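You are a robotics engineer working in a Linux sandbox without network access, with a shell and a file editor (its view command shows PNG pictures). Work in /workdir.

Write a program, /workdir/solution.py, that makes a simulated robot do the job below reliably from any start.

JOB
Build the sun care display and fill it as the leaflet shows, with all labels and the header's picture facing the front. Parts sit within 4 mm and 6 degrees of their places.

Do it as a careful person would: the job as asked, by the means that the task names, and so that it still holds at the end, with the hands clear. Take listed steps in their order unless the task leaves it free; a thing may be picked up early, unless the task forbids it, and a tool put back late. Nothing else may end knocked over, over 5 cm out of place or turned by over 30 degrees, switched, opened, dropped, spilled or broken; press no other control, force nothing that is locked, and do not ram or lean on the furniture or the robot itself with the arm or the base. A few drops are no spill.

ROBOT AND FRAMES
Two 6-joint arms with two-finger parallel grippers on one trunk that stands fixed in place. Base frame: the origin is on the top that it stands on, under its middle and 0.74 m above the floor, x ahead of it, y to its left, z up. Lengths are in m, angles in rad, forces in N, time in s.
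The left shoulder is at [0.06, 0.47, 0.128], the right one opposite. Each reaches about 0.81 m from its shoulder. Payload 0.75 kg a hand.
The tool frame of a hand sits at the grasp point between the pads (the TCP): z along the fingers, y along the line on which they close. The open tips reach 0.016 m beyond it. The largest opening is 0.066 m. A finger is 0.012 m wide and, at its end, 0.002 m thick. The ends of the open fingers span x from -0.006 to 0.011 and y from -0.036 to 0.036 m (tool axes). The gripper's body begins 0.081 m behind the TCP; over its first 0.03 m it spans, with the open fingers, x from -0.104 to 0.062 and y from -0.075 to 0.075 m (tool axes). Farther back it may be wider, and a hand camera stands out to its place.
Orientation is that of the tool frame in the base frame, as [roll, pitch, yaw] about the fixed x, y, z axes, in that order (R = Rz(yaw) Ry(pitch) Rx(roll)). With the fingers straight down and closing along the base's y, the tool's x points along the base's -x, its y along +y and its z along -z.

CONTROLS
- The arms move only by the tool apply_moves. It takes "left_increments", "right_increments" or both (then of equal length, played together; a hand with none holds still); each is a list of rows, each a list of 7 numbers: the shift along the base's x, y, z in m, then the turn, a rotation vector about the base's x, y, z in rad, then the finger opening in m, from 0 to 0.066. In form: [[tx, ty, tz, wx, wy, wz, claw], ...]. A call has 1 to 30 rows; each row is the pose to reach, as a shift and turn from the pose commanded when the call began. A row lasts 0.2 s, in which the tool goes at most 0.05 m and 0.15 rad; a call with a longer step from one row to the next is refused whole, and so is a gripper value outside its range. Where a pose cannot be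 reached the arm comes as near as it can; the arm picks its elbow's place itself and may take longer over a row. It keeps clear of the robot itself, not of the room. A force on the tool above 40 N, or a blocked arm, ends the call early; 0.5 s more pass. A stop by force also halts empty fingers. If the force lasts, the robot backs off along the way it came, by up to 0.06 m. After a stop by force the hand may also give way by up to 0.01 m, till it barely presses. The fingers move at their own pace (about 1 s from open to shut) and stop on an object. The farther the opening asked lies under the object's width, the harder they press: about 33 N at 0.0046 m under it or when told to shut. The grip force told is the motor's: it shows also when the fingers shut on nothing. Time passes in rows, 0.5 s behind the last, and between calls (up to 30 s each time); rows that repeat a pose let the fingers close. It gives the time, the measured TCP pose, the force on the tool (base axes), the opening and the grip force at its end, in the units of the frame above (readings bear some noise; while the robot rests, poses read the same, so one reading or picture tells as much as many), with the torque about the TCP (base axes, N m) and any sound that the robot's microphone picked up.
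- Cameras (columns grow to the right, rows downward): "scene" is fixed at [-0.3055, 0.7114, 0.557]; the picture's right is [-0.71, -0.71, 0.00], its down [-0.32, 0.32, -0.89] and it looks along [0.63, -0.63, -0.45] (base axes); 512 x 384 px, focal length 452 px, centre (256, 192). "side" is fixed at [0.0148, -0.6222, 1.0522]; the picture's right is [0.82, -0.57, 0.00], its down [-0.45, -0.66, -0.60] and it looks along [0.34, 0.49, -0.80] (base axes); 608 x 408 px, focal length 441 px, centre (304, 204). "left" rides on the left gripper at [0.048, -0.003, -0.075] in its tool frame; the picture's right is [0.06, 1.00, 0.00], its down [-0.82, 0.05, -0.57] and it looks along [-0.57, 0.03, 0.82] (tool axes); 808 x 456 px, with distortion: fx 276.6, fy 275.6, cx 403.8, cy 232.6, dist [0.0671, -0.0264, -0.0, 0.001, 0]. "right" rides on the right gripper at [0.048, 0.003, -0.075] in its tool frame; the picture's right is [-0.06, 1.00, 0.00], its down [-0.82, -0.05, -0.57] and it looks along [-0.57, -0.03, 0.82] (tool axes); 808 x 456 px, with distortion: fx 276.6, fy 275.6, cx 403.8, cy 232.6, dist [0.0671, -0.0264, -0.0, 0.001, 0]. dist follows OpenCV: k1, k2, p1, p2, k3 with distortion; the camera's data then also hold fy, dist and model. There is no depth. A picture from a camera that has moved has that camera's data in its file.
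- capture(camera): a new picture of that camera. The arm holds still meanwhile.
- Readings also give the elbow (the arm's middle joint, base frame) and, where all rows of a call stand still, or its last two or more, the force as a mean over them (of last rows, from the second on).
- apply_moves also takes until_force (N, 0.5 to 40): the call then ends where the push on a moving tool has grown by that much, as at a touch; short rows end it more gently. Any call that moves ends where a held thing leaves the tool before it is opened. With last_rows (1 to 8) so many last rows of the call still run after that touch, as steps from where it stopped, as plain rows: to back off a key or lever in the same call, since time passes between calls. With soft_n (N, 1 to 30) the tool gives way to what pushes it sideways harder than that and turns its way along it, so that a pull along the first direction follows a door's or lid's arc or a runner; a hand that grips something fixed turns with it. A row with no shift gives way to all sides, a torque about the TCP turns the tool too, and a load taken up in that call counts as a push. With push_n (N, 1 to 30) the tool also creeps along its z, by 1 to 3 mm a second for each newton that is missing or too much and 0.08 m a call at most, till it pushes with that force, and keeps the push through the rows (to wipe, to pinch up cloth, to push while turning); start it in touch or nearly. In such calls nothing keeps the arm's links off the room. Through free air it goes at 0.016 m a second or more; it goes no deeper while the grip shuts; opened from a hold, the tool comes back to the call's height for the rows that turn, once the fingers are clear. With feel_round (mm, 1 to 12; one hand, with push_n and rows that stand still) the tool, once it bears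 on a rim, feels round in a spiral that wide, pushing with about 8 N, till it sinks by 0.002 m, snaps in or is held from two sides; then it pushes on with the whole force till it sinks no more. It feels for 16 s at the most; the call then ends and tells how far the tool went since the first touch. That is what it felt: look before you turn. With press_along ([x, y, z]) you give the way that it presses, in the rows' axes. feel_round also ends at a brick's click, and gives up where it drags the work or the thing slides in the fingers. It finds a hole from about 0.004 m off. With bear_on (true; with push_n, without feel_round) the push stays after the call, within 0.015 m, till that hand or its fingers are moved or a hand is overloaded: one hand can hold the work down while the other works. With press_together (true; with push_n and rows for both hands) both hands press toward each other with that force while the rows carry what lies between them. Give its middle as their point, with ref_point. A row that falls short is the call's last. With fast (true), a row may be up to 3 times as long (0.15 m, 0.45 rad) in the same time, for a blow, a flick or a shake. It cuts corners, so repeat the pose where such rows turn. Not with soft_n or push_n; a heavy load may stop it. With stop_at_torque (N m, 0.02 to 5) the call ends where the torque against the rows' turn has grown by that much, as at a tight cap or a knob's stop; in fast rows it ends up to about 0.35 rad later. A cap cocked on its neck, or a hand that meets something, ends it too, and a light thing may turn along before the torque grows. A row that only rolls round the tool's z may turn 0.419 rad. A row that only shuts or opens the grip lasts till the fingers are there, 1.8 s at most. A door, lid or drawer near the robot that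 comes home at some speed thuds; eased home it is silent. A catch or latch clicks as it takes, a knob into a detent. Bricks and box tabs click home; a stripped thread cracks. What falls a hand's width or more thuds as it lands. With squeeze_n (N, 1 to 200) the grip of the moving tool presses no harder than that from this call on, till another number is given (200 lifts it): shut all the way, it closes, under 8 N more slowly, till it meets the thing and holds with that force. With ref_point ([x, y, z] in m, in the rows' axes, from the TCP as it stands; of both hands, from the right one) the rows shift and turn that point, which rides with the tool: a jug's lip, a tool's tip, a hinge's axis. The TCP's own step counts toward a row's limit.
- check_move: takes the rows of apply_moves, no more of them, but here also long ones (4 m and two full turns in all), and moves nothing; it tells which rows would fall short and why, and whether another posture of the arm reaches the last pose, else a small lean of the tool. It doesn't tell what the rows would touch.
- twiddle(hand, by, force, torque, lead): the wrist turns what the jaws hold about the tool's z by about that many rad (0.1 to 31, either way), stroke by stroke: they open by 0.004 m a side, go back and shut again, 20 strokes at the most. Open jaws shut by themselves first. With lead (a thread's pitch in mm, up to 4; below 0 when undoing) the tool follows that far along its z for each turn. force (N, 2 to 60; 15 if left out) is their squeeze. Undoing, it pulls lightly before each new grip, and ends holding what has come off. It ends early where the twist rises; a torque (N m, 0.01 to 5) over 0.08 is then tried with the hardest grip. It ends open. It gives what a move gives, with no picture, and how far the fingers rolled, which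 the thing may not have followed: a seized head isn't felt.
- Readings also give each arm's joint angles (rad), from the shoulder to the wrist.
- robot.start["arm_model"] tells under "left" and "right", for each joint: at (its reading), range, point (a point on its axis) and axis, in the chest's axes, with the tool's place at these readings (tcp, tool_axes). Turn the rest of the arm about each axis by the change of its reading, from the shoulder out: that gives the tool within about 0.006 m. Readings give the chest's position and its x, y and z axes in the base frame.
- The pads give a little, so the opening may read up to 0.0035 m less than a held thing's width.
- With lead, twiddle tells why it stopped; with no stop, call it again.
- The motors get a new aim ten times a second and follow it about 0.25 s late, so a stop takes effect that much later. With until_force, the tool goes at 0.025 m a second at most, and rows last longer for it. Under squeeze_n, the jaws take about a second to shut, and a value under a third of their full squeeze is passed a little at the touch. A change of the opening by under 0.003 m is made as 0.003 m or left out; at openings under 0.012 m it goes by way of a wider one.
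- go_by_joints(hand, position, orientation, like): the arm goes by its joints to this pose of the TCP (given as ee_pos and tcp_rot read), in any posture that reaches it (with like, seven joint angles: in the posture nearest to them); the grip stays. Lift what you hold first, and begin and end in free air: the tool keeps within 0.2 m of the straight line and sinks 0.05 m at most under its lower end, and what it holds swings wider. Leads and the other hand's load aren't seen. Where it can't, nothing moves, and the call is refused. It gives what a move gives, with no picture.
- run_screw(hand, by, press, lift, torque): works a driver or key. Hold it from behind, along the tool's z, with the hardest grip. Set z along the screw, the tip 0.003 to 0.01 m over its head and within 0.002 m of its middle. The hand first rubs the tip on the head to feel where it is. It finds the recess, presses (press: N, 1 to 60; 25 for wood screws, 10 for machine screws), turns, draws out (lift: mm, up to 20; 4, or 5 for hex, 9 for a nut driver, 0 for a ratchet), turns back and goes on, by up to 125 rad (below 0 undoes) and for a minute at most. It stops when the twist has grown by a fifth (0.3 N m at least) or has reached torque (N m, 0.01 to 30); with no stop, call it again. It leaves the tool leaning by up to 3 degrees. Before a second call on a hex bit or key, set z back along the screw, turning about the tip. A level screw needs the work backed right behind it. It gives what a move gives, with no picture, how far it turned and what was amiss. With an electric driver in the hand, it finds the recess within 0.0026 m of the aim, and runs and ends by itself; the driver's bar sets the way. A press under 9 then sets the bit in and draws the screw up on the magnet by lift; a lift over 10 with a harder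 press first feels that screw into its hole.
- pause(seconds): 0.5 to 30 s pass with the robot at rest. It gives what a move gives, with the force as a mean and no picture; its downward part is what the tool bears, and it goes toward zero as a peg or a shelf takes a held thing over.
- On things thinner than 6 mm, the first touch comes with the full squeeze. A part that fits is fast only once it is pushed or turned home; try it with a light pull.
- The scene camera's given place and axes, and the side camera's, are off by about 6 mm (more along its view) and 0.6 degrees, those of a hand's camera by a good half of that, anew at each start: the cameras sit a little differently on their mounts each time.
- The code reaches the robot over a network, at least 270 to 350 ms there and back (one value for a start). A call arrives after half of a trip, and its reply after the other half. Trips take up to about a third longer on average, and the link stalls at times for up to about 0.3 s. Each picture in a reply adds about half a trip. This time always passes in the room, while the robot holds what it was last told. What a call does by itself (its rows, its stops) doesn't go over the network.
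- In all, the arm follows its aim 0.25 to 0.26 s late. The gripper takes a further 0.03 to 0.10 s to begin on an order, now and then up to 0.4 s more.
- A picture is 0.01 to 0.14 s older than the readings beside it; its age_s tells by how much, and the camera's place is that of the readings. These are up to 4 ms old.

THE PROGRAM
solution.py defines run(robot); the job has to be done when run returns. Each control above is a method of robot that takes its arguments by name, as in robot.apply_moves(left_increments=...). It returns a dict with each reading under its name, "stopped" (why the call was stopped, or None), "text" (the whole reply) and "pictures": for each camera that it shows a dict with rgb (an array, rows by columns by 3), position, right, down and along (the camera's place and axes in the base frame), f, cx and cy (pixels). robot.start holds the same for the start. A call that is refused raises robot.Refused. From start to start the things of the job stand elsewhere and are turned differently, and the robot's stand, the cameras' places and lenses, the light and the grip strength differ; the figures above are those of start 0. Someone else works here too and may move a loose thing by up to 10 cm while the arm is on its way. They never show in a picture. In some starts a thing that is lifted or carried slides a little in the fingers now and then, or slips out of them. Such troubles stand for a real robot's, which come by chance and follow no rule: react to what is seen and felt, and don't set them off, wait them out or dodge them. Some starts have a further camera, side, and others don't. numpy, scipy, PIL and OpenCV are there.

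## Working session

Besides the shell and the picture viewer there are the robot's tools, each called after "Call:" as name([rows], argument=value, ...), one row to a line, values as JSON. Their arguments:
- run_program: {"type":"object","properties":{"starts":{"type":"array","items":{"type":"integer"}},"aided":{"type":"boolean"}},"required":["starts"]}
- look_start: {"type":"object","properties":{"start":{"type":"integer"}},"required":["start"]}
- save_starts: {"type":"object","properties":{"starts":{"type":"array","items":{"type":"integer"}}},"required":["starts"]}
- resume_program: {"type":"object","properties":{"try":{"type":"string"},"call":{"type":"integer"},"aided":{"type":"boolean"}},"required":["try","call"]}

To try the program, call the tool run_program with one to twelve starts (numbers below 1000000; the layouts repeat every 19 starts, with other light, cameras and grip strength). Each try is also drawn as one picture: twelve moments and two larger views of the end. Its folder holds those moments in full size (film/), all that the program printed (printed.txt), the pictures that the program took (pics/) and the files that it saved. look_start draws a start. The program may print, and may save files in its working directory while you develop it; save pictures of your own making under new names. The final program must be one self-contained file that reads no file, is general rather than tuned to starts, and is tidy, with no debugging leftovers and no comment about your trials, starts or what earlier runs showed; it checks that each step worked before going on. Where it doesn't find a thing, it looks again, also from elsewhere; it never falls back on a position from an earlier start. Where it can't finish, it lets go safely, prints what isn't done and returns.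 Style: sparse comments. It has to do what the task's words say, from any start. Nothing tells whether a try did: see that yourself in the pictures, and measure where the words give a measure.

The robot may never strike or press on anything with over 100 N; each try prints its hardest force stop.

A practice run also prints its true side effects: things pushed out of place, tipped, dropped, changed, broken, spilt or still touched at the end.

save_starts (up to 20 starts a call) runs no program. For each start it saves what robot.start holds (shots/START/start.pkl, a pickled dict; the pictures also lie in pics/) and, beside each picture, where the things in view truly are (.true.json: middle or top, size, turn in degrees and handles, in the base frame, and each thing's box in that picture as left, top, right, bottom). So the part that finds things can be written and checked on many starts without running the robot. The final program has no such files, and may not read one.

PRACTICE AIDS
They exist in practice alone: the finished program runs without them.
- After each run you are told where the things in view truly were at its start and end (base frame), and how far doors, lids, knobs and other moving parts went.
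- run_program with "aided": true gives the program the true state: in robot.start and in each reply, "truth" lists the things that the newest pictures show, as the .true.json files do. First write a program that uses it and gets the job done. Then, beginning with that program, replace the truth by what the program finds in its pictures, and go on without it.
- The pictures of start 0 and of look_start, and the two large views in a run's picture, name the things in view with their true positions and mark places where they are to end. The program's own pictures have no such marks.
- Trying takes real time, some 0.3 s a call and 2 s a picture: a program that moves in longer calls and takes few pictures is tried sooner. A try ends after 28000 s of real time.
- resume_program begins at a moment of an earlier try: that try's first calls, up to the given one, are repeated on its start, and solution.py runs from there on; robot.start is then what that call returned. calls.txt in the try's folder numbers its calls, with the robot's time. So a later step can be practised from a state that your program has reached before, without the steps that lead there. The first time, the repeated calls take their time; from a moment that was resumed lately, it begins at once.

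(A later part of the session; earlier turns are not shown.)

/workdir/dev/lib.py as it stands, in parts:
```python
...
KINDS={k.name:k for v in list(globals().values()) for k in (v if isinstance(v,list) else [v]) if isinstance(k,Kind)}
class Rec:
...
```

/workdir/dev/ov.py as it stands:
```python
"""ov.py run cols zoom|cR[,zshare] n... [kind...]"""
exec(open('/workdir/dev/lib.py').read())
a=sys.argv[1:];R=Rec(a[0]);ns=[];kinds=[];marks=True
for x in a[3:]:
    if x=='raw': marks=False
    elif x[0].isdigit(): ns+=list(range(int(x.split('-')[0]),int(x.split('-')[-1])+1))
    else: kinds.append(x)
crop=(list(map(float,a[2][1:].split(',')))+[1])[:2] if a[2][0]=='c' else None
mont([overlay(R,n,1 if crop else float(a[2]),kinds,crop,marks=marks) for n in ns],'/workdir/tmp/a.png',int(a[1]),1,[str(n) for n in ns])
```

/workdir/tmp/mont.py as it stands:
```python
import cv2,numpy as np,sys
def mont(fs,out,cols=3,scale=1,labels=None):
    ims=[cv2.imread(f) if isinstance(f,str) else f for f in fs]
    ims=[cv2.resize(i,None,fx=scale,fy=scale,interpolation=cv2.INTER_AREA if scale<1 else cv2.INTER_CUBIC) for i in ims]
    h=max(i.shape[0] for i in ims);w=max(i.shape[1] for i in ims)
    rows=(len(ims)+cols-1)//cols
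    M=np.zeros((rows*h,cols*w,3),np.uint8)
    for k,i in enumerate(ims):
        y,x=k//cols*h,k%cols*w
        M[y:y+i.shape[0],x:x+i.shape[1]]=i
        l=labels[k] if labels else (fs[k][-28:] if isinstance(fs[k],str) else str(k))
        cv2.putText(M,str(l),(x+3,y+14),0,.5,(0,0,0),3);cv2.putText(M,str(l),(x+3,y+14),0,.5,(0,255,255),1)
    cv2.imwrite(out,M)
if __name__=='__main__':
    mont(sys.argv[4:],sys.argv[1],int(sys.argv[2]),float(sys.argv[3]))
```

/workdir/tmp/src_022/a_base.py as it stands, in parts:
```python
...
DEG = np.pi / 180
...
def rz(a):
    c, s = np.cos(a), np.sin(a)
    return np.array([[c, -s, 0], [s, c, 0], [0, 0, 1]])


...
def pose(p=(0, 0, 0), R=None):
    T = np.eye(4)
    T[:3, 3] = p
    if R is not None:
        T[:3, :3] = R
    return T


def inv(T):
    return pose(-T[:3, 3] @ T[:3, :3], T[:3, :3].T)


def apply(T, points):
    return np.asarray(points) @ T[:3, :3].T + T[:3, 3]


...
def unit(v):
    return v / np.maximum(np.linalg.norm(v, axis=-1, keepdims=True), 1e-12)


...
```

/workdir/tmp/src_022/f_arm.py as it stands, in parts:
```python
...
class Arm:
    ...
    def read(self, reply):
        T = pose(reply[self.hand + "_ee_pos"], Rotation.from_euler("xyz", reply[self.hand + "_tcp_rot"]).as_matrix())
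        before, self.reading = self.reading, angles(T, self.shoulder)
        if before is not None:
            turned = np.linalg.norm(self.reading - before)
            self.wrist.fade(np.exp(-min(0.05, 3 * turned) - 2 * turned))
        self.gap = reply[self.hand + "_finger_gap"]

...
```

```bash
cd /workdir; grep -v "stops so far" runs/022_start29/log.txt | awk '/INSTALL header/,/INSTALL green/' | grep -vE "plinth True|CHECKP|PARK| go " | cut -c1-170 | tail -75
```

```text
 155  414.3    #70R header True n81 s0.99 u1.9 d[0.8 -3.5 0.1 -1.1 -0.3 -0.5] err[-5.9 0.5 -0.0] 0.3d lean 4.3/4 at[0.1 1.2 -0.1 -3.8 1.7 -0.5]
 156  417.9    press L miss[-1.8 1.4 -2.4] at[0.1 -0.8 -6.6 -1.9 2.4 -0.2] F[11 -10 2]
 157  417.9    #71R header True n79 s0.94 u0.5 d[-0.1 0.5 -0.1 0.3 0.0 0.2] err[-6.2 0.4 0.4] -0.2d lean 3.0/3 at[0.0 -0.2 -6.8 -1.6 2.4 0.0]
 158  421.9    press L miss[-0.9 0.1 1.2] at[-0.1 -0.9 -19.6 -0.1 -0.0 -0.2] F[9 -9 3]
 159  421.9    #72R header True n90 s0.95 u0.7 d[0.4 0.5 -1.2 0.2 -0.2 0.4] err[-6.5 -0.3 -1.5] -0.1d lean 0.3/0 at[0.4 -0.4 -20.8 0.1 -0.2 0.1]
 159  421.9   LET_GO L header
 160  424.4    jaw L 15.4 -> 15.3 0.1N 
 161  428.0    line L miss[-0.1 1.2 -0.1]  F[-2 1 -2]
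 162  429.7    jaw L 66.0 -> 66.0 0.0N 
 163  429.7   #73R header True n128 s0.93 u0.3 d[-0.3 0.8 -0.2 -0.2 0.1 0.3] err[-5.5 -0.2 -1.6] 0.1d lean 0.4/0 
 164  429.7   #74L header True n92 s0.92 u0.4 d[0.1 -0.4 0.3 -0.1 -0.0 -0.3] err[-5.8 -0.3 -1.6] -0.2d lean 0.5/0 
 164  429.7 seated header True [0.2 -0.4 -1.3 -0.3 -0.1 0.0] err[-5.8 -0.3 -1.6] -0.2d lean 0.5/0
 164  429.7 INSTALL topper
 164  429.7  INSPECT topper
 167  441.4   #75L part holder True n117 s1.00 u1.0 d[0.5 -0.2 -0.7 -0.0 0.1 -0.1] err[-5.2 -1.0 -0.1] -0.6d lean 0.1/0 
 167  441.4   #75L topper True n169 s0.98 u0.5 d[-0.5 0.4 -0.4 -0.0 -0.1 0.1] err[-4.6 -0.9 0.2] -0.5d lean 0.1/0 
 167  441.4  plan 1.5 L w12 spot[0 0 39] z[-0.75 0.00 -0.66] 
 167  441.4  PICK L topper 
 169  446.7   #76L part holder True n124 s1.00 u0.6 d[0.8 -0.1 -0.7 -0.0 -0.2 0.2] err[-5.4 -1.3 -0.1] -0.4d lean 0.1/0 
 169  446.7   #76L topper True n93 s0.99 u2.8 d[-1.0 -0.6 -1.0 -0.1 -0.1 -0.0] err[-5.0 -0.6 -0.4] -0.5d lean 0.2/0 
 170  450.4   line L miss[-0.8 0.8 -0.4]  F[-1 4 0]
 171  450.4   #77L part holder True n99 s0.99 u0.2 d[-0.1 0.6 -0.0 0.0 -0.1 -0.0] err[-5.0 -1.2 -0.1] -0.5d lean 0.1/0 
 171  450.4   #77L topper True n59 s0.89 u1.3 d[-1.2 -0.0 -0.2 0.3 -0.1 -0.0] err[-4.3 0.4 -0.6] -0.6d lean 0.2/0 
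 172  454.9   line L miss[-0.6 -0.5 -0.2]  F[0 -1 -1]
 173  454.9   #78L topper True n78 s0.86 u3.3 d[1.6 -0.2 0.2 -0.2 -0.0 -0.1] err[-4.9 -0.6 -0.4] -0.6d lean 0.2/0 
 174  457.2   jaw L 0.0 -> 10.9 22.3N 
 175  460.3   line L miss[-0.5 -1.3 -0.4] z 39.9 F[-0 0 -0]
 176  460.3   #79L part holder True n86 s1.00 u0.2 d[0.0 -0.3 -0.1 -0.0 -0.1 0.0] err[-5.3 -0.9 -0.1] -0.5d lean 0.1/0 
 176  460.3   #79L topper True n81 s0.96 u0.1 d[0.3 0.2 0.1 0.0 -0.6 -0.5] err[-4.2 -0.7 0.3] -0.8d lean 1.0/0 z 40.0
 176  460.3  INSERT L topper 
 179  472.4   #80L plinth None  err[-6.1 0.1 1.1] -0.2d lean 0.2/0 
 179  472.4   #80L header None  err[-5.8 -0.2 -1.5] -0.2d lean 0.5/0 
 179  472.4   #80L topper True n78 s0.96 u0.3 d[0.4 0.1 -0.1 -0.0 -0.1 -0.1] err[-4.6 0.4 1.1] -1.2d lean 0.6/0 at[0.5 0.0 12.9 0.1 -0.3 -0.0]
 181  478.8   #81R plinth None  err[-6.1 0.1 1.1] -0.2d lean 0.2/0 
 181  478.8   #81R header True n158 s0.95 u0.6 d[-1.1 0.3 1.0 0.1 0.2 -0.0] err[-5.8 -0.1 -1.5] -0.2d lean 0.4/0 
 181  478.8   #81R topper True n178 s0.92 u3.2 d[0.6 -1.1 -0.9 -0.6 0.6 0.7] err[-4.0 0.9 -0.9] -0.7d lean 0.5/0 at[0.9 -0.7 10.8 -0.3 0.3 0.5]
 183  483.2   #82R plinth None  err[-6.2 0.1 1.1] -0.3d lean 0.2/0 
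 183  483.2   #82R header True n161 s0.94 u1.2 d[-0.3 -0.5 0.4 0.1 0.1 0.3] err[-5.9 -0.3 -1.5] -0.1d lean 0.4/0 
 183  483.2   #82R topper True n188 s0.96 u2.3 d[1.2 -0.4 -0.2 -0.4 -0.4 0.4] err[-4.2 1.3 -0.8] -0.5d lean 0.2/0 at[1.6 -0.7 10.9 -0.5 0.2 0.6]
 183  483.2   ENTER L topper   [1 1]
 184  488.3    line L miss[0.7 -0.3 -1.9] at[-0.3 1.3 8.9 -6.0 7.9 0.5] F[0 0 -1]
 185  488.3    #83L plinth None  err[-6.1 -0.1 1.1] -0.1d lean 0.2/0 
 185  488.3    #83L header None  err[-5.7 -0.4 -1.5] -0.1d lean 0.4/0 
 185  488.3    #83L topper True n75 s0.90 u0.7 d[-0.3 0.2 0.1 0.3 -0.1 -0.2] err[-4.8 0.8 -0.0] 0.3d lean 9.6/9 at[-0.5 1.5 9.0 -5.8 7.9 0.4]
 186  488.3    #84R plinth None  err[-6.1 -0.1 1.1] -0.2d lean 0.2/0 
 186  488.3    #84R header True n157 s0.96 u0.1 d[0.1 0.1 -0.1 -0.0 0.0 -0.0] err[-5.6 -0.4 -1.5] -0.1d lean 0.5/0 
 186  488.3    #84R topper True n181 s0.93 u0.7 d[0.6 -0.4 -0.7 -0.1 0.1 0.2] err[-3.6 1.1 -0.7] 0.4d lean 9.7/9 at[-0.1 1.4 8.4 -5.9 8.0 0.4]
 187  492.7    press L miss[-0.4 -0.1 -1.0] at[-0.1 -2.2 -1.2 -6.0 7.8 0.4] F[-8 6 -3]
 188  492.7    #85R plinth None  err[-6.0 -0.1 1.1] -0.2d lean 0.2/0 
 188  492.7    #85R header True n139 s0.97 u0.8 d[0.3 0.4 -0.1 -0.2 0.0 -0.0] err[-6.0 -0.5 -1.5] -0.1d lean 0.8/0 
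 188  492.7    #85R topper True n176 s0.90 u1.4 d[0.6 -1.2 -0.0 -0.6 -0.3 0.3] err[-3.4 1.2 -1.2] 0.6d lean 9.7/9 at[0.3 -2.1 -1.1 -6.8 7.5 0.7]
 189  497.3    press L miss[0.5 0.4 -0.6] at[0.4 -1.5 -6.9 -3.0 7.8 0.1] F[-7 6 -3]
 190  497.3    #86R plinth None  err[-6.0 -0.2 1.1] -0.2d lean 0.2/0 
 190  497.3    #86R header True n132 s0.96 u0.1 d[0.0 -0.1 0.1 0.1 0.0 0.0] err[-6.3 -0.5 -1.5] -0.1d lean 0.6/0 
 190  497.3    #86R topper True n175 s0.93 u0.3 d[0.8 -0.3 -0.4 -0.0 -0.3 0.3] err[-4.1 1.9 -1.4] 0.3d lean 7.8/8 at[1.0 -2.2 -7.4 -2.9 7.5 0.4]
 191  503.9    press L miss[-0.5 0.9 -0.6] at[0.9 0.5 -22.0 -0.2 -0.2 -0.3] F[-8 9 -4]
 192  503.9    #87R plinth None  err[-6.0 -0.3 1.1] -0.2d lean 0.2/0 
 192  503.9    #87R header True n117 s0.97 u1.2 d[0.0 0.1 0.1 0.4 0.2 -0.0] err[-6.0 0.4 -1.5] -0.1d lean 0.2/0 
 192  503.9    #87R topper True n154 s0.97 u0.3 d[0.1 -0.4 -0.6 -0.0 -0.2 0.1] err[-4.4 1.2 -1.2] 0.7d lean 0.5/1 at[1.0 -1.1 -22.6 0.2 -0.3 -0.2]
 193  507.3    press L miss[-0.0 0.7 1.9] at[0.7 0.0 -26.9 0.1 -0.3 -0.0] F[7 -6 1]
 194  507.3    #88R plinth None  err[-6.1 -0.3 1.1] -0.2d lean 0.2/0 
 194  507.3    #88R header True n109 s0.93 u1.1 d[-0.1 -0.3 0.2 0.4 0.1 0.0] err[-5.8 0.4 -1.5] -0.1d lean 0.2/1 
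 194  507.3    #88R topper True n149 s0.97 u0.4 d[1.0 0.2 -0.3 0.2 -0.3 0.2] err[-3.6 1.7 -1.8] -0.0d lean 0.8/1 at[1.7 -1.2 -27.1 0.8 -0.6 0.1]
 194  507.3   LET_GO L topper
 195  509.9    jaw L 22.9 -> 23.1 0.1N 
 196  513.4    line L miss[0.3 -0.0 -1.1]  F[2 -2 1]
 197  515.2    jaw L 66.0 -> 65.6 0.0N 
 198  515.2   #89R plinth None  err[-6.1 -0.3 1.1] -0.1d lean 0.2/0 
 198  515.2   #89R header True n117 s0.97 u0.6 d[0.0 -0.1 0.2 0.1 0.1 0.1] err[-5.9 -0.6 -1.5] -0.1d lean 0.2/1 
 198  515.2   #89R topper True n179 s0.97 u0.7 d[-0.2 0.3 -0.1 1.7 -0.0 0.1] err[-4.2 1.9 -1.9] 0.1d lean 1.3/1 
 199  515.2   #90L plinth None  err[-6.1 -0.4 1.1] -0.1d lean 0.2/0 
 199  515.2   #90L header None  err[-5.8 -0.6 -1.5] -0.1d lean 0.3/1 
 199  515.2   #90L topper True n61 s0.95 u1.6 d[0.5 -0.3 1.0 -0.4 -0.3 -0.4] err[-3.8 1.7 -1.7] -0.1d lean 1.0/1 
 199  515.2 seated topper True [-1.6 1.3 -0.3 0.8 0.4 -0.0] err[-3.8 1.7 -1.7] -0.1d lean 1.0/1
 199  515.2 INSTALL green bottle
```

```bash
cd /workdir && for s in 19 20 21 22 23 24 25 26 28 29 30 31; do echo "$s: $(grep -E "seated (header|topper)|END (header|topper)" runs/022_start$s/log.txt | sed -E 's/.*(seated|END) ([a-z]+).*lean ([0-9./]+).*/\2 \3/' | tr '\n' ' ') $(grep -E 'TROUBLE|MOVED' runs/022_start$s/log.txt | cut -c1-110 | tr '\n' '|')"; done
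```

```text
19: header 0.2/0 topper 1.6/0 header 0.6/0 topper 0.8/0  
20: header 0.7/1 topper 0.8/0 header 0.2/0 topper 0.4/0   333  816.3   TROUBLE the yellow tube is not between the fingers pick|
21: header 0.5/1 topper 1.7/0 header 0.1/0 topper 2.4/0   316  782.7    MOVED cooling mask carton [0.364, 0.024, 0.114] -91.0 [0.362, 0.03, 0.112] -90.0 0|
22: header 0.1/0 topper 0.7/0 header 0.1/0 topper 0.8/0  
23: header 0.2/0 topper 0.7/0 header 0.3/0 topper 0.3/0  
24: header 1.5/1 topper 0.7/0 header 0.1/0 topper 1.9/0  
25: header 0.3/0 topper 0.9/0 header 0.5/0 topper 0.4/0  
26: header 1.2/2 topper 0.6/0 header 0.4/0 topper 0.5/0  
28: header 0.8/1 topper 1.4/0 header 0.0/0 topper 0.4/0  
29: header 0.5/0 topper 1.0/1 header 1.1/2 topper 2.7/2  
30: header 1.6/2 topper 0.5/0 header 0.9/1 topper 0.7/1   264  661.3   TROUBLE the arm stopped: stopped in row 8 (right hand): the held thing left the tool; the comman| 330  846.5   TROUBLE the arm stopped: stopped in row 8 (right hand): the held thing left the tool; the comman|
31: header 1.3/2 topper 1.9/0 header 0.4/0 topper 0.3/0  
```

```bash
cd /workdir && cat > tmp/hd.py <<'E'
exec(open('/workdir/dev/lib.py').read())
for run in sys.argv[1:]:
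    R=Rec(run);last=None;L=open(R.d+'/log.txt').read().split('\n')
    marks=[(int(l.split()[0]),l.split(None,2)[2]) for l in L if any(w in l for w in('INSTALL','LET_GO','ENTER','REVIEW'))]
    first=[c for c,m in marks if 'LET_GO' in m and 'header' in m][-1];out=[]
    for k,r in enumerate(R.rec):
        if k+1<first or isinstance(r[2],str): continue
        tr=r[2].get('truth') or [];p=[t for t in R.start['truth'] if 'plinth' in t['name']]
        for t in tr:
            if 'plinth' in t['name']: px=t['centre'][0]
        for t in tr:
            if t['name']=='header board':
                x=round((t['centre'][0]-p[0]['centre'][0]-.07)*1000),t['tilt']
                if x!=last: out.append(f"{k+1}({[m for c,m in marks if c<=k+1][-1][:18].strip()}):{x}");last=x
    print(run,' '.join(out))
E
python3 tmp/hd.py 022_start{19,20,21,22,23,24,25,26,28,29,30,31}
```

```text
022_start19 173(LET_GO L header):(0, 0) 174(LET_GO L header):(-3, 2) 175(LET_GO L header):(0, 0) 201(ENTER L topper   [):(-1, 1) 203(ENTER L topper   [):(-2, 1) 209(ENTER L topper   [):(0, 0) 211(ENTER L topper   [):(1, 1) 213(ENTER L topper   [):(0, 0)
022_start20 158(LET_GO L header):(-1, 0) 159(LET_GO L header):(-1, 1) 188(ENTER L topper   [):(-2, 1) 192(ENTER L topper   [):(-3, 2) 196(ENTER L topper   [):(1, 0) 319(LET_GO R white bot):(0, 0)
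022_start21 179(LET_GO L header):(0, 0) 180(LET_GO L header):(1, 1) 208(ENTER L topper   [):(2, 1) 210(ENTER L topper   [):(1, 1) 212(ENTER L topper   [):(1, 0) 214(ENTER L topper   [):(0, 0)
022_start22 161(LET_GO R header):(0, 0) 189(ENTER L topper   [):(-1, 0) 191(ENTER L topper   [):(-1, 1) 195(ENTER L topper   [):(-2, 1) 197(ENTER L topper   [):(-1, 1) 199(ENTER L topper   [):(0, 0) 201(ENTER L topper   [):(1, 0) 203(LET_GO L topper):(0, 0)
022_start23 155(LET_GO L header):(0, 0) 156(LET_GO L header):(2, 2) 157(LET_GO L header):(0, 0) 184(ENTER L topper   [):(2, 1) 188(ENTER L topper   [):(3, 2) 194(ENTER L topper   [):(0, 0)
022_start24 171(LET_GO L header):(1, 0) 172(LET_GO L header):(-3, 2) 173(LET_GO L header):(-2, 1) 204(ENTER L topper   [):(-3, 2) 210(ENTER L topper   [):(0, 0) 213(LET_GO L topper):(1, 0) 214(LET_GO L topper):(0, 0)
022_start25 189(LET_GO L header):(-1, 0) 190(LET_GO L header):(2, 1) 191(LET_GO L header):(0, 0) 217(ENTER L topper   [):(-2, 1) 219(ENTER L topper   [):(-3, 2) 225(ENTER L topper   [):(0, 0)
022_start26 210(LET_GO L header):(0, 0) 211(LET_GO L header):(-3, 2) 212(LET_GO L header):(-2, 2) 239(ENTER L topper   [):(-4, 2) 243(ENTER L topper   [):(-4, 3) 245(ENTER L topper   [):(0, 0) 261(LET_GO L topper):(1, 0) 262(LET_GO L topper):(0, 0) 273(ENTER R topper   [):(-1, 1) 274(ENTER R topper   [):(-2, 1) 275(ENTER R topper   [):(-2, 2) 277(ENTER R topper   [):(-3, 2) 281(ENTER R topper   [):(0, 0)
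022_start28 161(LET_GO L header):(0, 0) 162(LET_GO L header):(1, 1) 189(ENTER L topper   [):(-1, 1) 191(ENTER L topper   [):(-2, 1) 193(ENTER L topper   [):(-3, 2) 195(ENTER L topper   [):(0, 0) 223(ENTER R topper   [):(-2, 1) 225(ENTER R topper   [):(-3, 2) 229(ENTER R topper   [):(-2, 1) 231(ENTER R topper   [):(1, 0) 233(LET_GO R topper):(0, 0)
022_start29 159(LET_GO L header):(0, 0) 187(ENTER L topper   [):(1, 0) 189(ENTER L topper   [):(0, 0) 190(ENTER L topper   [):(1, 0) 191(ENTER L topper   [):(0, 0) 193(ENTER L topper   [):(-1, 1) 287(LET_GO R white bot):(-2, 1) 361(ENTER R orange tub):(-3, 2)
022_start30 177(LET_GO R header):(0, 0) 178(LET_GO R header):(-3, 2) 206(ENTER L topper   [):(-2, 1) 212(ENTER L topper   [):(-3, 2) 214(ENTER L topper   [):(1, 0) 217(LET_GO L topper):(0, 0) 402(ENTER R white bott):(1, 1) 404(ENTER R white bott):(-1, 1) 406(ENTER R white bott):(1, 1) 407(LET_GO R white bot):(2, 1)
022_start31 168(LET_GO L header):(0, 0) 169(LET_GO L header):(-2, 2) 199(ENTER R topper   [):(-3, 2) 205(ENTER R topper   [):(0, 0)
```

```bash
cd /workdir && for s in 26 28; do grep -v "stops so far" runs/022_start$s/log.txt | awk '/LET_GO L topper/{c++} c==1' | head -24 | grep -vE "PARK| go | jaw " | cut -c1-160; echo; done; grep -v "stops so far" runs/022_start29/log.txt | awk '/REVIEW/,0' | grep -E "header|topper" | cut -c1-160
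```

```text
 246  605.6   LET_GO L topper
 248  611.6    line L miss[-0.1 -0.0 -0.8]  F[3 -2 1]
 250  613.2   #111R plinth None  err[0.3 -0.9 1.0] -0.0d lean 0.0/0 
 250  613.2   #111R header True n100 s1.00 u0.1 d[-0.1 -0.2 -0.0 -0.0 0.0 -0.0] err[0.0 -0.6 -0.2] -0.0d lean 0.3/0 
 250  613.2   #111R topper True n181 s0.97 u0.7 d[0.1 -0.0 -0.3 1.1 0.5 -0.1] err[1.6 1.1 -0.7] 1.6d lean 2.0/0 
 251  613.2   #112L plinth None  err[0.3 -0.9 1.0] -0.0d lean 0.0/0 
 251  613.2   #112L header None  err[0.0 -0.6 -0.2] -0.0d lean 0.3/0 
 251  613.2   #112L topper True n69 s0.91 u0.6 d[-0.1 0.8 0.7 -0.2 -0.1 -0.2] err[2.4 1.1 -0.6] 1.4d lean 1.8/0 
 251  613.2  INSPECT topper
 254  623.3   #113R header True n113 s0.99 u0.4 d[0.5 -0.6 -0.5 0.1 -0.1 0.0] err[0.0 -0.6 -0.1] -0.0d lean 0.2/0 
 254  623.3   #113R topper True n194 s0.97 u1.0 d[0.2 -0.5 -0.2 -0.1 0.1 -0.1] err[1.4 1.0 -0.7] 1.4d lean 2.0/0 
 254  623.3   #113R plinth None  err[0.3 -0.9 1.0] -0.0d lean 0.0/0 
 254  623.3   #113R carton None  err[2.2 -2.0 0.1] -179.5d lean 0.0/0 unfaced 
 254  623.3   #113R yellow tube None  err[3.0 -1.9 0.1] -179.4d lean 0.0/0 unfaced 
 254  623.3   #113R orange tube None  err[1.4 -3.9 0.1] 1.1d lean 0.0/0 unfaced 
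 254  623.3  plan 2.3 R w12 spot[0 0 39] z[-0.67 0.00 -0.74] 
 254  623.3  PICK R topper 

 196  493.2   LET_GO L topper
 198  498.8    line L miss[0.3 0.1 -4.5]  F[-4 4 -2]
 200  500.4   #88R plinth None  err[-3.5 -3.6 1.0] -0.1d lean 0.0/0 
 200  500.4   #88R header True n109 s1.00 u0.4 d[-0.3 0.0 0.2 0.0 -0.0 0.0] err[-4.2 -2.7 -0.1] -0.1d lean 0.2/0 
 200  500.4   #88R topper True n189 s0.97 u1.3 d[-0.2 0.3 0.0 2.4 -0.2 0.1] err[-3.0 -2.1 -0.6] 1.0d lean 2.4/0 
 201  500.4   #89L plinth None  err[-3.5 -3.6 1.0] -0.1d lean 0.0/0 
 201  500.4   #89L header None  err[-4.2 -2.7 -0.1] -0.1d lean 0.2/0 
 201  500.4   #89L topper True n62 s0.90 u1.5 d[0.5 0.5 -0.3 -1.0 -0.1 -0.2] err[-1.5 -2.1 -0.7] 1.0d lean 1.7/0 
 201  500.4  INSPECT topper
 204  511.2   #90R header True n126 s0.99 u0.1 d[-0.0 -0.1 0.0 0.3 -0.0 0.0] err[-4.0 -2.8 -0.1] -0.1d lean 0.1/0 
 204  511.2   #90R topper True n178 s0.94 u1.2 d[-0.3 0.1 0.2 0.3 -0.1 -0.1] err[-2.6 -1.9 -0.6] 0.9d lean 2.0/0 
 204  511.2   #90R plinth None  err[-3.6 -3.6 1.0] -0.1d lean 0.0/0 
 204  511.2   #90R green bottle None  err[1.2 -5.9 0.2] -154.4d lean 0.0/0 unfaced 
 204  511.2   #90R white bottle None  err[0.1 -5.5 0.2] 96.7d lean 0.0/0 unfaced 
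 204  511.2  plan 2.1 R w12 spot[0 0 39] z[-0.57 0.00 -0.82] 
 204  511.2  PICK R topper 
 206  516.2   #91R header None  err[-4.1 -2.8 -0.1] -0.1d lean 0.1/0 

 543 1338.9  #243R header True n86 s0.83 u0.3 d[-0.4 0.0 0.2 0.6 0.0 0.3] err[-4.2 0.1 -0.4] 0.2d lean 0.7/2 
 543 1338.9  #243R topper True n54 s1.00 u1.3 d[-0.3 -0.9 1.0 1.4 0.3 0.7] err[-2.0 2.7 -1.1] 0.9d lean 2.6/2 
 558 1401.5 END header [396.9 -19.8 107.9] err[-5.1 0.2 -0.1] 0.5d lean 1.1/2
 558 1401.5 END topper [395.7 -18.1 210.0] err[-2.3 2.9 -1.0] 1.0d lean 2.7/2
```

```bash
cd /workdir && python3 dev/ov.py 022_start26 2 c45 111 113 topper && cp tmp/a.png tmp/b.png && python3 dev/ov.py 022_start26 2 c45 111 113 topper raw && python3 -c "
import cv2,numpy as np
cv2.imwrite('tmp/a.png',np.vstack([cv2.imread('tmp/b.png'),cv2.imread('tmp/a.png')]))"
```

```text
(no output)
```

View /workdir/tmp/a.png

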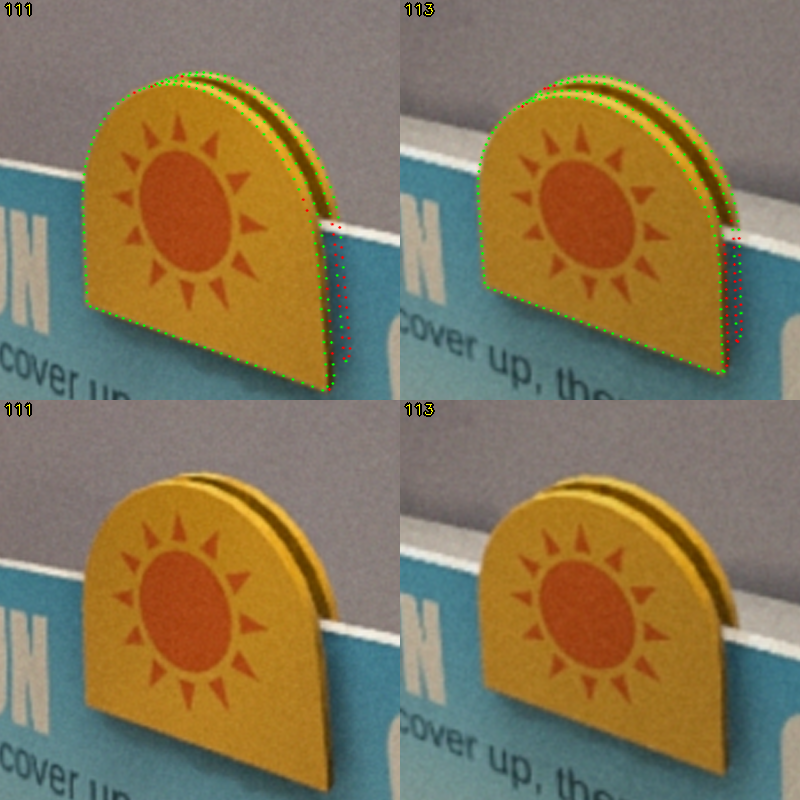

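```bash
cd /workdir && cat > tmp/bias.py <<'E'
exec(open('/workdir/dev/lib.py').read())
NAME={'plinth':'display plinth','part holder':'slotted part','board holder':'slotted board','shelf':'display shelf','carton':'cooling','lip balm':'lip','support':'shelf support','topper':'sun topper'}
from collections import defaultdict
out=defaultdict(list)
for d in sorted(glob.glob('/workdir/runs/022_*')):
    R=Rec(d);by=defaultdict(list)
    for f in R.fits:
        if f['ok'] and f['share']>.85: by[f['n']].append(f)
    for n,fs in by.items():
        tr=R.caps[n-1][2].get('truth') or []
        def true(k): return [t for t in tr if t['name'].startswith(NAME.get(k,k.split()[0]))]
        for base in ('plinth','part holder','header'):
            b=[f for f in fs if f['kind']==base];t=true(base)
            if b and t and t[0]['tilt']==0: break
        else: continue
        K=KINDS[base];mid=K.shape.middle*[1,1,1]
        if base=='plinth': mid=np.array([0,0,.013])
        yaw=(t[0]['yaw']+90)*DEG-np.pi/2
        if base=='part holder': continue
        T=pose(t[0]['centre'],rz(yaw))@pose(-mid);C=T@inv(b[-1]['X'])
        for f in fs:
            if f['kind']==base or not true(f['kind']): continue
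            m=apply(C@f['X'],KINDS[f['kind']].shape.middle);c=min((x['centre'] for x in true(f['kind'])),key=lambda c:np.linalg.norm(m-c))
            ray=c-C[:3,3];e=m-c
            if np.linalg.norm(e)<.008: out[f['kind'],base].append(np.r_[e@unit(ray)/np.linalg.norm(ray)*100,e@unit(ray)*1e3,e*1e3])
for k,v in sorted(out.items()): v=np.array(v);print(k,len(v),'median',np.median(v,0),'sd',v.std(0))
E
python3 tmp/bias.py
```

```text
('blue tube', 'header') 1 median [-0.39 -0.71  0.23  0.27  1.41] sd [0. 0. 0. 0. 0.]
('blue tube', 'plinth') 35 median [ 0.01  0.02  0.43 -0.14  0.53] sd [0.86 1.66 0.4  0.96 1.39]
('board holder', 'plinth') 10 median [0.02 0.08 0.45 0.08 0.05] sd [0.22 0.75 1.38 0.65 0.78]
('carton', 'header') 1 median [0.06 0.14 0.38 0.08 0.58] sd [0. 0. 0. 0. 0.]
('carton', 'plinth') 175 median [ 0.22  0.7   0.38  0.09 -0.49] sd [0.3  1.13 0.58 0.7  1.13]
('green bottle', 'plinth') 67 median [ 0.14  0.44  0.29 -0.21 -0.15] sd [0.46 1.03 0.64 0.6  0.86]
('header', 'plinth') 117 median [0.   0.01 0.09 0.06 0.01] sd [0.31 0.9  1.22 0.69 0.58]
('leaflet', 'plinth') 20 median [-0.31 -1.38 -2.5   0.06 -0.56] sd [0.41 1.67 0.87 1.25 1.8 ]
('lip balm', 'plinth') 169 median [ 0.05  0.17 -0.03 -0.2  -0.24] sd [0.71 1.27 0.7  0.88 0.95]
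('orange tube', 'header') 1 median [-0.83 -1.77 -1.03 -1.06  0.98] sd [0. 0. 0. 0. 0.]
('orange tube', 'plinth') 88 median [-0.12 -0.25  0.07 -0.07  0.5 ] sd [0.44 1.39 0.75 0.85 1.28]
('part holder', 'plinth') 32 median [ 0.12  0.5   0.24 -0.1  -0.45] sd [0.23 0.9  0.64 0.65 0.85]
('shelf', 'plinth') 264 median [ 0.09  0.25  0.18 -0.05 -0.19] sd [0.29 0.57 0.42 0.45 0.32]
('support', 'plinth') 91 median [ 0.5   0.94  0.11  0.18 -0.94] sd [0.41 0.96 0.45 0.8  0.76]
('topper', 'header') 42 median [ 1.11  1.99  1.24  1.44 -0.11] sd [0.43 0.75 0.71 0.93 0.47]
('topper', 'plinth') 31 median [ 0.22  0.23  0.42  0.18 -0.02] sd [0.5  1.07 0.87 0.81 0.46]
('white bottle', 'plinth') 80 median [ 0.06  0.16 -0.04 -0.22 -0.19] sd [0.34 0.76 0.77 0.59 0.49]
('yellow tube', 'header') 1 median [-0.5  -1.29 -0.01 -1.19  0.82] sd [0. 0. 0. 0. 0.]
('yellow tube', 'plinth') 76 median [-0.17 -0.52  0.11  0.07  0.77] sd [0.51 1.18 0.5  0.89 1.04]
```

```bash
cd /workdir && grep -v "stops so far" runs/022_start20/log.txt | awk '$1>=325 && $1<=340' | cut -c1-170; grep -v "stops so far" runs/022_start30/log.txt | awk '($1>=260 && $1<=290) || ($1>=327 && $1<=362)' | grep -E "plan|TROUBLE|search|RELOC|go R|jaw R 0.0|PUT_DOWN|seated" | cut -c1-170; grep -c . /dev/null; grep -E "RELOC|search" runs/022_start22/log.txt | tail -3 | cut -c1-150
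```

```text
 325  798.8   go R [416 -269 124] q[0.72 0.16 1.78 -0.49 1.18 1.63] miss[0.4 2.1 -0.3]
 326  798.8   #139R yellow tube True n112 s0.86 u1.9 d[-1.4 -1.2 1.3 0.0 0.2 -1.2] err[-5.4 0.6 0.1] -0.6d lean 0.0/0 
 326  798.8   #139R orange tube True n41 s0.85 u2.2 d[0.1 0.2 -0.4 -0.0 0.3 -0.6] err[-4.6 0.9 0.1] 0.2d lean 0.1/0 unfaced 
 326  798.8   #139R blue tube None  err[-3.8 0.1 0.1] 0.0d lean 0.1/0 unfaced 
 326  798.8   #139R lip balm None  err[-6.0 0.1 0.2] 0.0d lean 0.0/0 
 326  798.8   #139R lip balm None  err[-4.2 0.3 0.1] 0.0d lean 0.0/0 
 326  798.8  plan 0.6 R w8 spot[0 0 106] z[-0.64 0.00 -0.77] 
 326  798.8  PICK R yellow tube 
 326  798.8   PARK L
 327  805.3   go R [438 -327 168] q[0.20 -0.16 2.12 0.60 0.65 -0.95] miss[0.7 -1.7 1.4]
 328  805.3   #140R yellow tube True n61 s0.82 u0.5 d[-1.2 1.6 0.4 0.2 0.1 -0.2] err[-4.2 0.5 0.1] -0.8d lean 0.0/0 
 329  808.6   line R miss[-0.8 -0.8 -1.6]  F[-2 0 -3]
 330  808.6   #141R yellow tube True n64 s0.79 u9.2 d[-1.3 0.4 1.6 0.5 0.2 -5.1] err[-4.8 1.8 0.2] -6.0d lean 0.1/0 
 331  813.1   line R miss[0.9 -0.8 1.4]  F[0 -0 0]
 332  816.3   line R miss[-0.8 -0.3 -0.8]  F[-1 -0 -2]
 333  816.3   #142R yellow tube False n42 s0.51 u1.2 d[0.3 0.9 0.1 0.2 0.0 0.1] err[-4.8 1.8 0.2] -6.0d lean 0.1/0 
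 333  816.3   TROUBLE the yellow tube is not between the fingers pick
 334  818.4  jaw R 33.9 -> 33.8 0.1N 
 335  821.8  line R miss[0.9 0.3 1.3]  F[1 1 1]
 336  823.3  jaw R 66.0 -> 65.7 0.1N 
 336  823.3  INSPECT yellow tube
 336  823.3   PARK L
 337  826.5   go R [406 -349 154] q[0.24 -0.18 2.09 0.23 0.85 -0.54] miss[0.5 0.0 2.2]
 338  826.5   #143R yellow tube True n93 s0.69 u1.7 d[-0.0 1.5 0.1 -0.0 0.0 3.3] err[-3.9 0.6 0.2] -2.7d lean 0.1/0 
 338  826.5   #143R orange tube True n94 s0.90 u2.2 d[1.1 -1.5 1.8 -0.1 -0.2 0.2] err[-4.4 1.3 0.2] 0.4d lean 0.1/0 unfaced 
 338  826.5   #143R blue tube True n45 s0.76 u1.2 d[-0.5 1.6 -0.2 -0.0 -0.1 0.6] err[-5.2 0.7 0.1] 0.7d lean 0.1/0 unfaced 
 338  826.5   #143R lip balm None  err[-6.0 0.2 0.2] 0.0d lean 0.0/0 
 338  826.5   #143R lip balm None  err[-4.2 0.3 0.1] 0.0d lean 0.0/0 
 338  826.5  INSPECT yellow tube
 338  826.5   PARK L
 339  831.2   go R [441 -330 195] q[0.32 0.11 1.55 0.05 1.41 -0.58] miss[0.0 1.8 -1.0]
 340  831.2   #144R yellow tube True n100 s0.76 u1.3 d[-2.0 -1.1 0.3 -0.1 0.1 2.4] err[-4.5 1.0 0.2] -0.2d lean 0.1/0 
 340  831.2   #144R orange tube True n125 s0.84 u0.4 d[0.6 0.3 0.2 0.0 -0.0 0.4] err[-4.4 1.5 0.2] 0.7d lean 0.1/0 unfaced 
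 340  831.2   #144R blue tube True n114 s0.87 u1.0 d[0.1 -0.5 0.6 -0.1 -0.1 -0.3] err[-5.1 0.6 0.1] 0.5d lean 0.1/0 
 340  831.2   #144R lip balm True n43 s1.00 u0.4 d[1.0 0.1 0.0 0.0 -0.0 -0.0] err[-5.5 0.6 0.2] 0.0d lean 0.0/0 
 340  831.2   #144R lip balm None  err[-4.2 0.3 0.1] 0.0d lean 0.0/0 
 340  831.2  plan 1.0 R w8 spot[0 0 106] z[-0.64 0.00 -0.77] 
 340  831.2  PICK R yellow tube 
 340  831.2   PARK L
 260  650.0   jaw R 0.0 -> 58.7 14.5N 
 264  661.3   TROUBLE the arm stopped: stopped in row 8 (right hand): the held thing left the tool; the commanded pose is now the measured one _go/go
 265  662.3  jaw R 0.0 -> 0.0 23.9N 
 268  668.6   RELOCATE carton
 270  676.7    go R [348 -491 272] q[-0.12 -0.15 1.60 0.07 1.80 -2.55] miss[-0.6 0.2 0.3]
 273  687.2    go R [278 -323 246] q[0.62 -0.30 1.82 -0.04 1.65 2.26] miss[-0.6 -0.1 0.5]
 275  693.7    go R [166 -454 274] q[-0.15 -0.94 2.11 0.15 1.79 -0.66] miss[-1.1 1.8 -1.0]
 276  693.7    search carton True [225 -464 11] err[-0.6 2.6 -1.5] 0.1d lean 89.6/90
 277  712.6   go R [195 -464 158] q[0.12 -0.92 2.50 -0.05 1.36 0.25] miss[-1.9 -0.4 -0.8]
 279  719.9   go R [236 -445 163] q[0.18 -0.56 2.30 -0.04 1.45 2.46] miss[1.1 0.8 -1.4]
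 280  719.9  plan 21.8 R w60 spot[0 0 46] z[0.00 -0.71 0.71] STAGE [271 -366]
 282  733.1   go R [243 -485 68] q[-0.41 0.10 2.25 0.31 1.53 -2.83] miss[-0.8 -0.1 -1.4]
 288  742.7   jaw R 0.0 -> 59.1 15.1N 
 290  745.5  PUT_DOWN R 
 330  846.5   TROUBLE the arm stopped: stopped in row 8 (right hand): the held thing left the tool; the commanded pose is now the measured one _go/go
 331  847.5  jaw R 0.0 -> 0.0 24.4N 
 334  853.8   RELOCATE carton
 335  857.1    go R [127 -264 257] q[1.26 -0.46 1.92 -0.01 1.67 0.80] miss[-1.0 -1.5 0.8]
 337  862.8    go R [203 -327 290] q[0.53 -0.52 1.87 0.26 1.78 -1.51] miss[-0.3 0.7 0.5]
 340  872.9    go R [213 -175 297] q[1.13 0.09 1.25 -0.05 2.03 2.91] miss[0.9 0.0 0.6]
 341  872.9    search carton True [191 -276 43] err[-0.5 4.7 1.6] -0.4d lean 0.5/0
 342  888.3   go R [191 -214 136] q[1.22 0.19 1.76 -0.18 1.78 2.85] miss[1.0 0.4 0.2]
 344  893.1   go R [175 -237 196] q[1.22 -0.19 1.91 -0.15 1.62 2.51] miss[-0.8 0.2 -0.3]
 345  893.1  plan 1.8 R w60 spot[0 0 68] z[0.00 0.34 -0.94] 
 346  900.8   go R [188 -290 136] q[0.81 -0.64 2.49 0.20 0.99 -0.57] miss[0.8 -0.1 1.7]
 352  910.7   jaw R 0.0 -> 58.7 14.7N 
 355  923.0   go R [312 -17 188] q[1.19 0.46 1.10 -0.35 1.44 1.23] miss[-1.0 0.1 0.4]
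0
  38   94.2  search lip balm True [292 -466 35] err[-4.4 0.7 0.1] 0.0d lean 0.0/0
 212  531.8   RELOCATE yellow tube
 219  554.7    search yellow tube True [330 -324 56] err[-4.4 0.6 0.1] 178.9d lean 0.0/0
```

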